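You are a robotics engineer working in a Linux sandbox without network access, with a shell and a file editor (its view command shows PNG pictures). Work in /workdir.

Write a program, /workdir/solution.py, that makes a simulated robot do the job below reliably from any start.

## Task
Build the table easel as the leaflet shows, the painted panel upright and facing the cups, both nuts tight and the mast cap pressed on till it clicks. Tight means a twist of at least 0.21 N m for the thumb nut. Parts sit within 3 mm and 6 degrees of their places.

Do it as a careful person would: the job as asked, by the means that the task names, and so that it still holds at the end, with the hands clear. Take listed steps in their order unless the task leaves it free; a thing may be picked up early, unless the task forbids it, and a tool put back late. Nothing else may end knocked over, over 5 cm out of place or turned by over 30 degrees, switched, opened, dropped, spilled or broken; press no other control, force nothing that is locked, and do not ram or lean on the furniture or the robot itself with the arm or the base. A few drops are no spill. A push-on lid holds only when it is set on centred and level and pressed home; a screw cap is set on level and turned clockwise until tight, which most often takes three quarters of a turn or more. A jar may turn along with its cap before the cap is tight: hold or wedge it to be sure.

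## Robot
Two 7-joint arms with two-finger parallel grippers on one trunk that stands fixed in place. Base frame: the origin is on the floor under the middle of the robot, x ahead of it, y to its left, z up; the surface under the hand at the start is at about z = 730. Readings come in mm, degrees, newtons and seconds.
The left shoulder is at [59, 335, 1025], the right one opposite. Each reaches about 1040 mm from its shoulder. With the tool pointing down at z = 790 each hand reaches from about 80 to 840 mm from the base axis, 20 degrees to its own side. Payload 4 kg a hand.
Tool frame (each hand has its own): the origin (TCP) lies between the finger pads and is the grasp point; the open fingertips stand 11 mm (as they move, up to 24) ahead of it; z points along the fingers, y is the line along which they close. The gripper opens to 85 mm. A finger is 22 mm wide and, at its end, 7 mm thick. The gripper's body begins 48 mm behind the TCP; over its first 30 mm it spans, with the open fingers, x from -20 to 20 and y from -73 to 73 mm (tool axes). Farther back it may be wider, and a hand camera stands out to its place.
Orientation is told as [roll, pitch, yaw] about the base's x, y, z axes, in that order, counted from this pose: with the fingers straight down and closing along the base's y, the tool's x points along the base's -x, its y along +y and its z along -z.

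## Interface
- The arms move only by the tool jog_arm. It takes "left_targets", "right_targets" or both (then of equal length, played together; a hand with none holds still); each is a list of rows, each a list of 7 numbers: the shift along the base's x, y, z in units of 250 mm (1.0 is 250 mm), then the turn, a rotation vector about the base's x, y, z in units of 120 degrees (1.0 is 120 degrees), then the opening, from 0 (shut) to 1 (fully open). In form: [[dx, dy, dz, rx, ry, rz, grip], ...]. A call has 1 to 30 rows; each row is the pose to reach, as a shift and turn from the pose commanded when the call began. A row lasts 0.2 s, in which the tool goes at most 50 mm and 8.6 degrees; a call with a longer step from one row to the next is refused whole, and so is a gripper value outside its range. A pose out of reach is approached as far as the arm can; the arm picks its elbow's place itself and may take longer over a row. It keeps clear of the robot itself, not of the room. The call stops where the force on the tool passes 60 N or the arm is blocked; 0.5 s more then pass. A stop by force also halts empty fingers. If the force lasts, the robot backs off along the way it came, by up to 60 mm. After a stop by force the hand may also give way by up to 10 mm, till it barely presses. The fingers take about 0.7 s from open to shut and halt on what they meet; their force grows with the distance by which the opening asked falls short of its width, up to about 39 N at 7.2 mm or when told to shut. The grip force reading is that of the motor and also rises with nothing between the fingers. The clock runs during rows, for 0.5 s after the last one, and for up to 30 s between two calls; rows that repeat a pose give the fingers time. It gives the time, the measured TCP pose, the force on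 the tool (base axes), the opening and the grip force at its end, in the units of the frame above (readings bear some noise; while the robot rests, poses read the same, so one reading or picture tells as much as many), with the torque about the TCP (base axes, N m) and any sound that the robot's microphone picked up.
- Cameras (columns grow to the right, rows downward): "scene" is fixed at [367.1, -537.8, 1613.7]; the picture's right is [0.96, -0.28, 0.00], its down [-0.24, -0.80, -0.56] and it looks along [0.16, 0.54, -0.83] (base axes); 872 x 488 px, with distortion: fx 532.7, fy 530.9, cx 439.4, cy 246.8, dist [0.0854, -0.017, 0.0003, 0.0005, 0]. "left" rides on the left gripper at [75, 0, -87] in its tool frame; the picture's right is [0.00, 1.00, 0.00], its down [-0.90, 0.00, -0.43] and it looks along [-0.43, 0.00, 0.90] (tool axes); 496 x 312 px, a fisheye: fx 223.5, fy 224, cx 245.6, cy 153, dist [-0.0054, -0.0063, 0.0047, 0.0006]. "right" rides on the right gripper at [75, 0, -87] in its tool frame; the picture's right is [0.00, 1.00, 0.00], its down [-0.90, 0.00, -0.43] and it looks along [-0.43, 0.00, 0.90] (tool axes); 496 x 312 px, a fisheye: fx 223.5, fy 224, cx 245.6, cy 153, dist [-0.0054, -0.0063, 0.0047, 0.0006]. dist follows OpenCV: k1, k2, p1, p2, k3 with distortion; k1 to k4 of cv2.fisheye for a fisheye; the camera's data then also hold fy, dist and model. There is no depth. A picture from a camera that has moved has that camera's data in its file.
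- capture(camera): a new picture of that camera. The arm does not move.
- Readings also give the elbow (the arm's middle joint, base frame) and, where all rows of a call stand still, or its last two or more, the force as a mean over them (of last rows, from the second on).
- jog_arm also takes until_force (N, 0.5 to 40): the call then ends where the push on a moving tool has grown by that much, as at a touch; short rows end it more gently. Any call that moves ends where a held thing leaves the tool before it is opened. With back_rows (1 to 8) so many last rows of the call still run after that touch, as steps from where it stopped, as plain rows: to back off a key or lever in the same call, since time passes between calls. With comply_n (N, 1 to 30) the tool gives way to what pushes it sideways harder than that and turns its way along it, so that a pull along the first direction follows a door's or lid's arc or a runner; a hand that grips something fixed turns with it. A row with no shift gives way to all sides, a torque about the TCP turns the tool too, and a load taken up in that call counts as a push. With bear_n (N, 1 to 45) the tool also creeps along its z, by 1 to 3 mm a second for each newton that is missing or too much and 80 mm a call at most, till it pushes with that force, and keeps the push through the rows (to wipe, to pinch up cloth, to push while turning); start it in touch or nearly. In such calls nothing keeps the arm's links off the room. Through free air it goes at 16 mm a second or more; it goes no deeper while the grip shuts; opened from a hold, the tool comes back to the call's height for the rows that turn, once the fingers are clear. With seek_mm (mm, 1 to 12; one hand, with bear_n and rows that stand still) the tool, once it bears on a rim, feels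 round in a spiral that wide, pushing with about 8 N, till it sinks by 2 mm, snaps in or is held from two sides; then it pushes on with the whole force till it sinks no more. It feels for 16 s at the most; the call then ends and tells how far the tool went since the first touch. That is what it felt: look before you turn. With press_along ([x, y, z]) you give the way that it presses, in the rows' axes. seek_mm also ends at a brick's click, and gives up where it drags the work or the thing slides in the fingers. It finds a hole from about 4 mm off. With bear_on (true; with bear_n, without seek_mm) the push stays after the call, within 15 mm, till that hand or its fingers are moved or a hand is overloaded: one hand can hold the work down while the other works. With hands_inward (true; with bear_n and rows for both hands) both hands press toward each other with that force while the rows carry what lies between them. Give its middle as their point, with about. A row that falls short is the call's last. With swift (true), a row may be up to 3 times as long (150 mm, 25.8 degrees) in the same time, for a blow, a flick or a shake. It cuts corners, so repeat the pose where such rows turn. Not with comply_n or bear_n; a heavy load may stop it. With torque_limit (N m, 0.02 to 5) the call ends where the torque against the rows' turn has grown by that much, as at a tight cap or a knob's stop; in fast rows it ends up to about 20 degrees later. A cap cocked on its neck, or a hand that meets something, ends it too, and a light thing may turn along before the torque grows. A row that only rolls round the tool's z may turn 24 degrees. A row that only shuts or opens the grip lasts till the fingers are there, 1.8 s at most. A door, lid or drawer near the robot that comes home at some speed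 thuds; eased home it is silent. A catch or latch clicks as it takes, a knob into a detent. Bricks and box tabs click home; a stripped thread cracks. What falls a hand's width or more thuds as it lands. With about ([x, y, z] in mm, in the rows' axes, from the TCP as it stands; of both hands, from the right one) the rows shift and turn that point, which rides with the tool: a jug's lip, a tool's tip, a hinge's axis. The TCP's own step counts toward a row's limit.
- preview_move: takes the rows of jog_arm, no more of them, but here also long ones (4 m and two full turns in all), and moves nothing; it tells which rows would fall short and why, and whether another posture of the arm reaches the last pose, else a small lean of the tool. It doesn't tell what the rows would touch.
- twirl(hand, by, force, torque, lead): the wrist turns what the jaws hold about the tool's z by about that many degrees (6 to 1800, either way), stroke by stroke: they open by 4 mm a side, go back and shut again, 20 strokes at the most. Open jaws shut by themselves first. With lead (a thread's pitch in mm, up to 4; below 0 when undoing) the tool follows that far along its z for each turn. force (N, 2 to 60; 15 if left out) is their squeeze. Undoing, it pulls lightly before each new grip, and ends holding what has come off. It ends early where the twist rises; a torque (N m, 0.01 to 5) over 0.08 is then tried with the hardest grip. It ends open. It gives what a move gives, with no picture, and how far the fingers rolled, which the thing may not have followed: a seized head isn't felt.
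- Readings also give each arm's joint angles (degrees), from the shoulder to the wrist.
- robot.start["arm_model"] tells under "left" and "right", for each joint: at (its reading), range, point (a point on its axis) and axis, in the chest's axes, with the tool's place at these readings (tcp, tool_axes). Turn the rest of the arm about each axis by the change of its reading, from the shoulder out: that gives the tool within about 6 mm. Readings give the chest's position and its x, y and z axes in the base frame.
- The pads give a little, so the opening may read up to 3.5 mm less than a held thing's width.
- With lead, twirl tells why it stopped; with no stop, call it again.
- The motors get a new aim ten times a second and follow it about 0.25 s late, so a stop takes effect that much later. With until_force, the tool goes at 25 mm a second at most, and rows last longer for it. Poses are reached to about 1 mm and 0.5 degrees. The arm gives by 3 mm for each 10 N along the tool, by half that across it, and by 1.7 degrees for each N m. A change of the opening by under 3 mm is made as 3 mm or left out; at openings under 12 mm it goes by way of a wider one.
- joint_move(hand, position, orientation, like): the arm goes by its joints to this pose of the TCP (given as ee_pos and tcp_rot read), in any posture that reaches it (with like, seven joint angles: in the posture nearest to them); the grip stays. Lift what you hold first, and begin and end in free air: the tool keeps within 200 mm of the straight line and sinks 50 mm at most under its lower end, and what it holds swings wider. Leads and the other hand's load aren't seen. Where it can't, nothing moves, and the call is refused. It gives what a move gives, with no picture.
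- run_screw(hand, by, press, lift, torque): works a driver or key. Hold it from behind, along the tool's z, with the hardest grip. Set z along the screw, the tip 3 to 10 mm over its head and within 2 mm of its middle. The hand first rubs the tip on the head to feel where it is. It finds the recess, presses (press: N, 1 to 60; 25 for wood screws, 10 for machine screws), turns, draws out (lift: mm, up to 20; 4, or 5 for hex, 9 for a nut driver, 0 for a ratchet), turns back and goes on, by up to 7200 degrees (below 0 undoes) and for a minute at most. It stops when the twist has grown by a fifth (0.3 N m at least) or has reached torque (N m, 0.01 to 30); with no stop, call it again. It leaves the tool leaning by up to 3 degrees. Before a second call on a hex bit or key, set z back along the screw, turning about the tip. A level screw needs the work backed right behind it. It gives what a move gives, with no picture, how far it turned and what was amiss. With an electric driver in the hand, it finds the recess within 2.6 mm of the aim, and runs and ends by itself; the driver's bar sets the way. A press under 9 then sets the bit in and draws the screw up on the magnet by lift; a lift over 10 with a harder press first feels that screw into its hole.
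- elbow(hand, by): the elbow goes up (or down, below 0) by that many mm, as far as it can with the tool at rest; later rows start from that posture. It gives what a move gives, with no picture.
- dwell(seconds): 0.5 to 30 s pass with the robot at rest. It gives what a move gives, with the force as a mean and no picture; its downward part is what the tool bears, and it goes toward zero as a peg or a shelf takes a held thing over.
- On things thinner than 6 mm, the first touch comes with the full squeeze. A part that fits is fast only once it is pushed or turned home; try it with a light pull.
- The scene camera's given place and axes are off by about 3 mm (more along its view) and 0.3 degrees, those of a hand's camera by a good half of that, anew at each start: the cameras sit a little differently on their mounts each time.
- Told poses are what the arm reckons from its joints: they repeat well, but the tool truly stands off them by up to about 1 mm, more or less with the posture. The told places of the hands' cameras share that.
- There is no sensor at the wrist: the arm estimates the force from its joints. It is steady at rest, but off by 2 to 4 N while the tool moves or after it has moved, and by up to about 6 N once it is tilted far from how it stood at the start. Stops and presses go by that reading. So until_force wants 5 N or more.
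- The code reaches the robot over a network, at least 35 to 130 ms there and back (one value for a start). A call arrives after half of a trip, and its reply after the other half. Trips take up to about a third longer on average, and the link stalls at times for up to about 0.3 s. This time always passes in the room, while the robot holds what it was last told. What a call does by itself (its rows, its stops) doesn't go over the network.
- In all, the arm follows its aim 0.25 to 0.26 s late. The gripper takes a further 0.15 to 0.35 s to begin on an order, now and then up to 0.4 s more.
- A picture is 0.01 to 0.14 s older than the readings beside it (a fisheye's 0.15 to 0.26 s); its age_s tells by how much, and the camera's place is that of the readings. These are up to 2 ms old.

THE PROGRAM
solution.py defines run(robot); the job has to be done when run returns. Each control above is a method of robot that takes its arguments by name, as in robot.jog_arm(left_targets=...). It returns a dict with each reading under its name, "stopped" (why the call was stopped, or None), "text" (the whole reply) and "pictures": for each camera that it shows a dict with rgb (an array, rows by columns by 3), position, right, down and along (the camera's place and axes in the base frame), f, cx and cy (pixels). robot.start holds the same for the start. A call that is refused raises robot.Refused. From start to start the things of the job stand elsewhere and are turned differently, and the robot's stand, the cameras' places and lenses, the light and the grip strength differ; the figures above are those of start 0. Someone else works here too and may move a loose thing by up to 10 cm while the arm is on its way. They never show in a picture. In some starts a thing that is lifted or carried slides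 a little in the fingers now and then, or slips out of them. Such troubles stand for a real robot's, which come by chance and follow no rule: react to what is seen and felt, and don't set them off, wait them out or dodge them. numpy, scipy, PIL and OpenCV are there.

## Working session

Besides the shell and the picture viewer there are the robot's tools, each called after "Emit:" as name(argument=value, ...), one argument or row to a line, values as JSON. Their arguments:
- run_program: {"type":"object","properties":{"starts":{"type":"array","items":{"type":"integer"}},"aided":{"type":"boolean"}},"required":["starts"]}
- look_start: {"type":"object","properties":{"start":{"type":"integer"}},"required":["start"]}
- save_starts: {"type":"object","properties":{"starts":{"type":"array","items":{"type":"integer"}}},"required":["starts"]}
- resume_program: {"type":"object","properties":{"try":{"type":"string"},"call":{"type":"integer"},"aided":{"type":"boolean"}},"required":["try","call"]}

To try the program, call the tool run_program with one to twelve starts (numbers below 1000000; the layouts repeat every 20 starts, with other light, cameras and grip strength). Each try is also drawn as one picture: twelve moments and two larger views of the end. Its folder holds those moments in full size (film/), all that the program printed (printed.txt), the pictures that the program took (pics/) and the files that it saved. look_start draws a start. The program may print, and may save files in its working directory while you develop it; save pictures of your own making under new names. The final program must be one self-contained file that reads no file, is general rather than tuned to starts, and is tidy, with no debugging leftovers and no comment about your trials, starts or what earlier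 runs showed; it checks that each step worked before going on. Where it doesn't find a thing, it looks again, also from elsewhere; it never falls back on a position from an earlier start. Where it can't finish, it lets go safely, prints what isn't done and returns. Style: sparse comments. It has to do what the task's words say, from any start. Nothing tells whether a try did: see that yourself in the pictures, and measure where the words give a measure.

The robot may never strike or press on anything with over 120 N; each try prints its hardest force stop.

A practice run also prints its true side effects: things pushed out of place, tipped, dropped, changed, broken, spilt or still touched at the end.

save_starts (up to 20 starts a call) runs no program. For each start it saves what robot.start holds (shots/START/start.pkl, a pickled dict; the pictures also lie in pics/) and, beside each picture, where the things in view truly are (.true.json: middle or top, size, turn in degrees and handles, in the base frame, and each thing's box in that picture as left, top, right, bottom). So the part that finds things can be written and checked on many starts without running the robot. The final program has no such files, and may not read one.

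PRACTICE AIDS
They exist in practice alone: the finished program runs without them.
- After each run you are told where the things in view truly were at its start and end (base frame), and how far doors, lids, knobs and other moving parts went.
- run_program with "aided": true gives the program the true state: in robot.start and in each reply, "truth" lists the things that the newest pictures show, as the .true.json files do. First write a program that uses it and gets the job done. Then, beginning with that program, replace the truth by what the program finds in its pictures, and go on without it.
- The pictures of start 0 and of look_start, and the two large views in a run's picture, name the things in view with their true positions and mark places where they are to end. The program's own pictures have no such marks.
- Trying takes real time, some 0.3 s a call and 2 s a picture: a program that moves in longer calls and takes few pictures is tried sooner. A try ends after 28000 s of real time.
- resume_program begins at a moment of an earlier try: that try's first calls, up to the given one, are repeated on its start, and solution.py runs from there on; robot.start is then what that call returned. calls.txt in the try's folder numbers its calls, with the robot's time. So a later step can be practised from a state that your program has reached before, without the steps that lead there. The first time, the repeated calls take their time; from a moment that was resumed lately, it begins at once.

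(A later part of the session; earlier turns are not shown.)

```bash
cd /workdir && wc -l src/* && cat build.sh && ls
```

```text
   97 src/a_geom.py
  188 src/b_shape.py
   65 src/c_parts.py
  260 src/d_view.py
  261 src/e_find.py
  170 src/f_arm.py
  158 src/g_plan.py
  261 src/h_rig.py
  353 src/i_job.py
 1813 total
#!/bin/bash
# build.sh [final]: joins src/*.py; 'final' strips the lines marked '# dev'
cd /workdir
if [ "$1" = final ]; then cat src/*.py | grep -v '# dev$' | cat -s > tmp/s.py; python - <<'P'
import re
s=''.join(l for f in sorted(__import__('glob').glob('/workdir/src/*.py')) for l in open(f) if not l.rstrip().endswith('# dev'))
open('/workdir/solution.py','w').write(re.sub(r'\n{4,}','\n\n\n',s))
P
else cat src/*.py > solution.py; fi
python -m py_compile solution.py && wc -l solution.py
__pycache__
all10.sh
base.py
build.sh
dev.py
ex1.py
ex2.py
ex3.py
exhelp.py
kin.py
log.txt
mont.py
pics
rect.py
runs
shots
show.sh
showall.sh
solution.py
src
start0
t1.py
t10.py
t11.py
t12.py
t13.py
t2.py
t3.py
t4.py
t5.py
t6.py
t7.py
t8.py
t9.py
tmp
truth.py
```

```bash
cd /workdir && cat src/a_geom.py src/b_shape.py src/c_parts.py
```

```text
"""Builds the table easel with two arms and their hand cameras. Units: mm, degrees, newtons."""
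import functools
import itertools

import cv2
import numpy as np
from scipy.spatial.transform import Rotation

cv2.setNumThreads(1)

X, Y, Z = np.eye(3)
DOWN = np.diag([-1., 1., -1.])
TABLE, MAT = 730., 742.


LOG = open('log.txt', 'w', buffering=1)  # dev
def log(*a): print(*a, file=LOG)  # dev
np.set_printoptions(precision=2, suppress=True, linewidth=250, legacy='1.25')  # dev
class Failed(Exception):
    pass


# ---------------------------------------------------------------- rigid motions

def norm(v):
    return np.sqrt(np.sum(np.square(v), axis=-1))


def unit(v):
    v = np.asarray(v, float)
    return v / (norm(v)[..., None] + 1e-12)


def cross(a, b):
    return a[..., [1, 2, 0]] * b[..., [2, 0, 1]] - a[..., [2, 0, 1]] * b[..., [1, 2, 0]]


def rot(vector):
    return cv2.Rodrigues(np.radians(np.asarray(vector, float)))[0]


def rotvec(R):
    return Rotation.from_matrix(R).as_rotvec(degrees=True)


def angle(a, b):
    return np.degrees(np.arccos(np.clip(unit(a) @ unit(b), -1, 1)))


def swing(a, b):
    """The shortest turn that takes direction a to direction b."""
    axis = cross(unit(a), unit(b))
    if norm(axis) < 1e-6:
        axis = cross(unit(a), X if abs(unit(a)[0]) < .9 else Y)
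    return rot(unit(axis) * angle(a, b))


def pose(p=(0, 0, 0), R=np.eye(3)):
    T = np.eye(4)
    T[:3, :3], T[:3, 3] = R, p
    return T


def inv(T):
    return pose(-T[:3, :3].T @ T[:3, 3], T[:3, :3].T)


def place(T, points):
    return np.asarray(points, float) @ T[:3, :3].T + T[:3, 3]


def shifted(T, d):
    return pose(T[:3, 3] + d, T[:3, :3])


def turned(T, vector, about=None):
    R = rot(vector)
    about = T[:3, 3] if about is None else about
    return pose(about + R @ (T[:3, 3] - about), R @ T[:3, :3])


def gap(A, B):
    """Distance and angle between two poses."""
    cosine = (np.sum(A[:3, :3] * B[:3, :3]) - 1) / 2
    return norm(A[:3, 3] - B[:3, 3]), np.degrees(np.arccos(np.clip(cosine, -1, 1)))


def grid(xs, ys, step, z):
    x, y = np.meshgrid(np.arange(*xs, step), np.arange(*ys, step), indexing='ij')
    return np.stack([x, y, np.full(x.shape, z)], -1)


def between(A, B, mm=48., degrees=8.2):
    """Evenly spaced poses after A up to B."""
    d, r = B[:3, 3] - A[:3, 3], rotvec(B[:3, :3] @ A[:3, :3].T)
    n = int(max(1, np.ceil(norm(d) / mm), np.ceil(norm(r) / degrees)))
    return [pose(A[:3, 3] + d * i / n, rot(r * i / n) @ A[:3, :3]) for i in range(1, n + 1)]


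# ---------------------------------------------------------------- solids and shapes

def box(x, y, z, T=np.eye(4)):
    """A block from three ranges; a single number stands for plus and minus it."""
    lo, hi = np.array([(-a, a) if np.isscalar(a) else a for a in (x, y, z)], float).T
    return T @ pose((lo + hi) / 2), (hi - lo) / 2, False


def rod(radius, start, end, at=(0, 0, 0), axis=Z):
    middle = np.array(at, float) + axis * (start + end) / 2
    return pose(middle, swing(Z, axis)), np.array([radius, radius, (end - start) / 2]), True


class Solids:
    """Blocks and rods, for distances and lines of sight."""

    def __init__(self, T, half, is_round):
        self.T = np.reshape(T, (-1, 4, 4))
        self.half = np.reshape(half, (-1, 3))
        self.round = np.array(is_round, bool)

    @staticmethod
    def of(items):
        return Solids(*[[item[k] for item in items] for k in range(3)])

    @staticmethod
    def join(groups):
        groups = [Solids.of([])] + list(groups)
        return Solids(*[np.concatenate([getattr(g, k) for g in groups]) for k in ('T', 'half', 'round')])

    def __len__(self):
        return len(self.round)

    def __getitem__(self, chosen):
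        return Solids(self.T[chosen], self.half[chosen], self.round[chosen])

    def moved(self, T):
        return Solids(T @ self.T, self.half, self.round)

    def local(self, points):
        R, t = self.T[:, :3, :3], self.T[:, :3, 3]
        flat = points @ R.transpose(1, 2, 0).reshape(3, -1) - np.einsum('mi,mij->jm', t, R).ravel()
        return flat.reshape(len(points), 3, len(self)).transpose(1, 0, 2)

    def distance(self, points):
        """Signed distance of each point (rows) from each solid (columns)."""
        x, y, z = np.abs(self.local(points))
        a = np.where(self.round, np.sqrt(x * x + y * y), x) - self.half[:, 0]
        b = np.where(self.round, -1e3, y - self.half[:, 1])
        c = z - self.half[:, 2]
        outside = np.sqrt(np.maximum(a, 0) ** 2 + np.maximum(b, 0) ** 2 + np.maximum(c, 0) ** 2)
        return outside + np.minimum(np.maximum(np.maximum(a, b), c), 0)

    def spans(self, eye, points):
        """Where the lines from the eye (0) to the points (1) enter and leave each solid."""
        o = self.local(eye[None])
        d = self.local(points) - o + 1e-9
        h = self.half.T[:, None]
        a, b = (-h - o) / d, (h - o) / d
        enter, leave = np.minimum(a, b).max(0), np.maximum(a, b).min(0)
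        k = self.round
        if k.any():
            (ox, oy), (dx, dy) = o[:2, :, k], d[:2, :, k]
            square = dx * dx + dy * dy
            middle = -(ox * dx + oy * dy) / square
            width = np.sqrt(np.maximum(middle ** 2 - (ox * ox + oy * oy - self.half[k, 0] ** 2) / square, 0))
            enter[:, k], leave[:, k] = np.maximum(enter[:, k], middle - width), np.minimum(leave[:, k], middle + width)
        return np.maximum(enter, 0), np.minimum(leave, 1)


def ticks(half, step):
    n = max(1, int(round(2 * half / step)))
    return ((np.arange(n) + .5) / n * 2 - 1) * half


def circle(n):
    a = (np.arange(n) + .5) * 2 * np.pi / n
    return np.stack([np.cos(a), np.sin(a), 0 * a], 1)


def edges_of(item, step):
    """Rows of a point and the normals of the two faces that meet there."""
    T, h, is_round = item
    rows = []
    if is_round:
        for side, r in itertools.product((-1, 1), circle(max(10, int(6.3 * h[0] / step)))):
            rows.append((r * h[0] + Z * side * h[2], r, Z * side))
    else:
        for (a, b, c), i, j in itertools.product(((X, Y, Z), (Y, Z, X), (Z, X, Y)), (-1, 1), (-1, 1)):
            along = ticks(h @ c, min(step * max(1, h @ c / 50), h @ c * .7))
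            rows += [((a * i + b * j) * h + c * t, a * i, b * j) for t in along]
    rows = np.array(rows) @ T[:3, :3].T
    rows[:, 0] += T[:3, 3]
    return rows


def faces_of(item, step):
    """Rows of a point on the surface and its normal."""
    T, h, is_round = item
    rows = []
    if is_round:
        rows += [(r * h[0] + Z * t, r) for r in circle(max(6, int(6.3 * h[0] / step))) for t in ticks(h[2], step)]
        for radius in ticks(h[0] / 2, step * .7) + h[0] / 2:
            rows += [(r * radius + Z * h[2] * s, Z * s) for r in circle(max(3, int(6.3 * radius / step))) for s in (-1, 1)]
    else:
        for (a, b, c), s in itertools.product(((X, Y, Z), (Y, Z, X), (Z, X, Y)), (-1, 1)):
            rows += [(a * u + b * v + c * h * s, c * s) for u in ticks(h @ a, step) for v in ticks(h @ b, step)]
    rows = np.array(rows) @ T[:3, :3].T
    rows[:, 0] += T[:3, 3]
    return rows


class Shape:
    """A rigid part: solids less cuts, perhaps with a dome (height of its centre, radius) or printed edges."""

    def __init__(self, colour, solids, cuts=(), dome=None, prints=(), step=3.):
        self.colour, self.dome, self.step = colour, dome, step
        self.solids, self.cuts = Solids.of(solids), Solids.of(cuts)
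        edges = np.concatenate([edges_of(item, step) for item in [*solids, *cuts]])
        p, a, b = edges.transpose(1, 0, 2)
        signs = np.array([(-1, -1), (-1, 1), (1, -1), (1, 1)])
        filled = np.stack([self.holds(p + .1 * (i * a + j * b)) for i, j in signs], 1)
        corner = signs[filled.argmax(1)]
        edges[:, 1:] *= -corner[..., None]
        keep = filled.sum(1) == 1
        if dome:
            keep &= p[:, 2] < dome[0] / 2
        self.edges, self.prints = edges[keep], np.reshape(prints, (-1, 3, 3))
        area = np.sum(self.solids.half * np.roll(self.solids.half, 1, 1)) * 8
        faces = np.concatenate([faces_of(item, max(3., np.sqrt(area / 250))) for item in solids])
        self.faces = faces[self.holds(faces[:, 0] - .1 * faces[:, 1]) & ~self.holds(faces[:, 0] + .1 * faces[:, 1])]
        self.hull = np.concatenate([edges_of(item, 3.)[:, 0] for item in solids])
        if dome:
            n = unit(np.vstack([circle(12) + Z * k for k in (0, .6, 2)]))
            self.faces = np.concatenate([self.faces, np.stack([n * dome[1] + Z * dome[0], n], 1)])
            self.hull = np.vstack([self.hull, n * dome[1] + Z * dome[0], Z * sum(dome)])
        self.bulk = Solids.of([rod(dome[1], 0, sum(dome) - 1)]) if dome else self.solids
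        self.middle = (self.hull.min(0) + self.hull.max(0)) / 2
        self.radius = norm(self.hull - self.middle).max()

    def holds(self, points):
        return (self.solids.distance(points) < 0).any(1) & ~(self.cuts.distance(points) < 0).any(1)

    def hides(self, eye, points):
        enter, leave = self.solids.spans(eye, points)
        length = np.maximum(leave - enter, 0)
        if len(self.cuts):
            a, b = self.cuts.spans(eye, points)
            length -= np.maximum(np.minimum(leave[..., None], b[:, None]) - np.maximum(enter[..., None], a[:, None]), 0).sum(2)
        hidden = length.max(1) * norm(points - eye) > .6
        if self.dome:
            to, sight = Z * self.dome[0] - eye, unit(points - eye)
            hidden |= (norm(cross(sight, to)) < self.dome[1] - .5) & (norm(points - eye) > sight @ to)
        return hidden

    def outline(self, eye):
        """Visible edge points, with the unit vectors across the edges as the eye sees them."""
        p, a, b = self.edges.transpose(1, 0, 2)
        sight = unit(eye - p)
        fa, fb = np.sum(a * sight, 1), np.sum(b * sight, 1)
        keep = (np.maximum(fa, fb) > .15) & (fa * fa + fb * fb > .1)
        points, across = [p[keep]], [unit(a * fb[:, None] - b * fa[:, None])[keep] * np.sign(fb - fa)[keep, None]]
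        rims = [np.minimum(fa, fb)[keep] < 0]
        p, a, b = self.prints.transpose(1, 0, 2)
        sight = unit(eye - p)
        keep = np.sum(a * sight, 1) > .15
        points.append(p[keep])
        across.append(unit(cross(sight, cross(a, b)))[keep])
        rods = self.solids[self.solids.round]
        for T, h in zip(rods.T, rods.half):
            e = place(inv(T), eye)
            if np.hypot(*e[:2]) > max(1.5 * h[0], .3 * abs(e[2])):
                for s in (-1, 1):
                    phi = np.arctan2(e[1], e[0]) + s * np.arccos(h[0] / np.hypot(*e[:2]))
                    n, t = np.array([np.cos(phi), np.sin(phi), 0]), ticks(h[2], self.step)
                    points.append(place(T, n * h[0] + np.outer(t, Z)))
                    across.append(np.tile(T[:3, :3] @ n, (len(t), 1)))
        if self.dome:
            n = circle(24) @ swing(Z, eye - Z * self.dome[0]).T
            n = n[n[:, 2] > -.35]
            points.append(n * self.dome[1] + Z * self.dome[0])
            across.append(n)
        points, across = np.concatenate(points), np.concatenate(across)
        rims = np.r_[rims[0], np.ones(len(points) - len(rims[0]), bool)]
        seen = ~self.hides(eye, points + across * .3 * rims[:, None])
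        return points[seen], across[seen], rims[seen]


# ---------------------------------------------------------------- the kit

POST = 90.
SIDES = (-1, 1)

WHEEL = circle(48)[:, [2, 0, 1]]

SHAPES = {
    'base': Shape('wood', [box((-110, 40), 120, (-26, 0))],
                  [box(7.3, (s * POST - 7.3, s * POST + 7.3), (-21, 0)) for s in SIDES]
                  + [rod(20, -5, 0, (-80, s * 36, 0)) for s in SIDES]),
    'upright': Shape('wood', [box(7, 7, (-20, 0)), box(10, 10, (0, 146)), rod(3.5, 146, 184)],
                     [rod(4.3, -10, 10, (0, 0, 32), X)]),
    'peg': Shape('brown', [rod(7.8, -14, 0), rod(4, 0, 29.3)], step=2.),
    'ledge': Shape('wood', [box((-32, 18), 114, (0, 20)), box((-32, -24), 64, (20, 30))],
                   [box((-24, -19), 64, (10, 20))]
                   + [box(10.5, (s * POST - 10.5, s * POST + 10.5), (0, 20)) for s in SIDES]
                   + [box((-32, -10.5), (s * POST - 10.5, s * POST + 10.5), (0, 5)) for s in SIDES]),
    'rail': Shape('wood', [box(13, 110, (0, 22))],
                  [box(4.5, 8, (0, 22)), rod(4.3, -13, -4.5, (0, 0, 11), X), rod(4.3, 4.5, 13, (0, 0, 11), X)]
                  + [rod(4.5, 0, 22, (0, s * POST, 0)) for s in SIDES]),
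    'washer': Shape('slate', [rod(11, 0, 4)], [rod(4.5, 0, 4)], step=2.),
    'nut': Shape('brass', [rod(7, 0, 3), rod(13.6, 3, 14)], [rod(3.9, 0, 14)], step=2.),
    'mast': Shape('wood', [box(4.2, 7.7, (-21, 0)), box(7, 11, (0, 56)), rod(4, 56, 65)],
                  [rod(4.3, -4.2, 4.2, (0, 0, -11), X)], step=2.),
    'panel': Shape('white', [box(2, 60, (0, 150))], prints=[(n * r + [-2, 0, 75], -X, n) for r in (32, 50) for n in WHEEL]),
    'clamp': Shape('wood', [box((-38, 14), 20, (0, 12)), box((-38, -30), 20, (-11, 0))], [box(7.5, 11.5, (0, 12))], step=2.),
    'cap': Shape('brown', [rod(10.4, 0, 11.3)], [rod(4.2, 0, 8)], dome=(11.3, 10.6), step=2.),
    'cup': Shape('white', [rod(19, 0, 34)], [rod(16, 3, 34)]),
    'block': Shape('wood', [box(15, 13, (0, 10.5))], step=2.),
    'mat': Shape('grey', [box(165, 430, (-12, 0))], step=2.),
    'leaflet': Shape('white', [box(1, 222, (0, 295))]),
    'bar': Shape('wood', [box(18, 4, (0, 8))]),
    'cradle': Shape('wood', [box(4, 7.5, (0, 11))]),
    'feet': Shape('wood', [box((x - 4, x + 4), (y - 6, y + 6), (0, 24)) for x in (-7, 7) for y in (-50, 50)]),
}


def rolled(first, axis, angles):
    return [rot(axis * a) @ first for a in angles]


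LEVEL, LYING = np.eye(3), rot(Y * 90)
# How each kind may lie (apart from its heading): as a rule, and after a fall. Then the headings that look alike.
RESTS = {
    'mat': ([LEVEL], [], 180),
    'base': ([LEVEL], [], 360),
    'leaflet': ([rot(Y * 30)], [], 360),
    'panel': ([rot(Y * -3)], [LYING], 360),
    'upright': ([LYING], [rot(X * 90) @ LYING], 360),
    'mast': ([LYING], [rot(X * 90) @ LYING], 360),
    'peg': ([LYING], [LEVEL], 360),
    'ledge': (rolled(LEVEL, Y, (0, 15, -15)), rolled(LEVEL, Y, (90, 180, 270)), 360),
    'rail': (rolled(LEVEL, Y, (0, 35, 90, -35)), [], 180),
    'clamp': (rolled(LEVEL, Y, (0, 15)), rolled(LEVEL, X, (90, 180, 270)) + rolled(LEVEL, Y, (90, 270)), 360),
    'block': ([LEVEL], [], 180),
    'washer': ([LEVEL], [], 360),
    'nut': (rolled(LEVEL, Y, (0, 45, 90)), rolled(LEVEL, Y, (160, 180)), 360),
    'cap': (rolled(LEVEL, Y, (0, 35, 100)), rolled(LEVEL, Y, (180,)), 360),
    'cup': (rolled(LEVEL, Y, (0, 25, 80)), rolled(LEVEL, Y, (180,)), 360),
}
ROUND = ('peg', 'washer', 'nut', 'cap', 'cup')
KIT = {'panel': 1, 'ledge': 1, 'upright': 2, 'rail': 1, 'mast': 1, 'clamp': 1, 'peg': 3, 'cap': 1, 'nut': 2, 'washer': 2, 'cup': 2}
```

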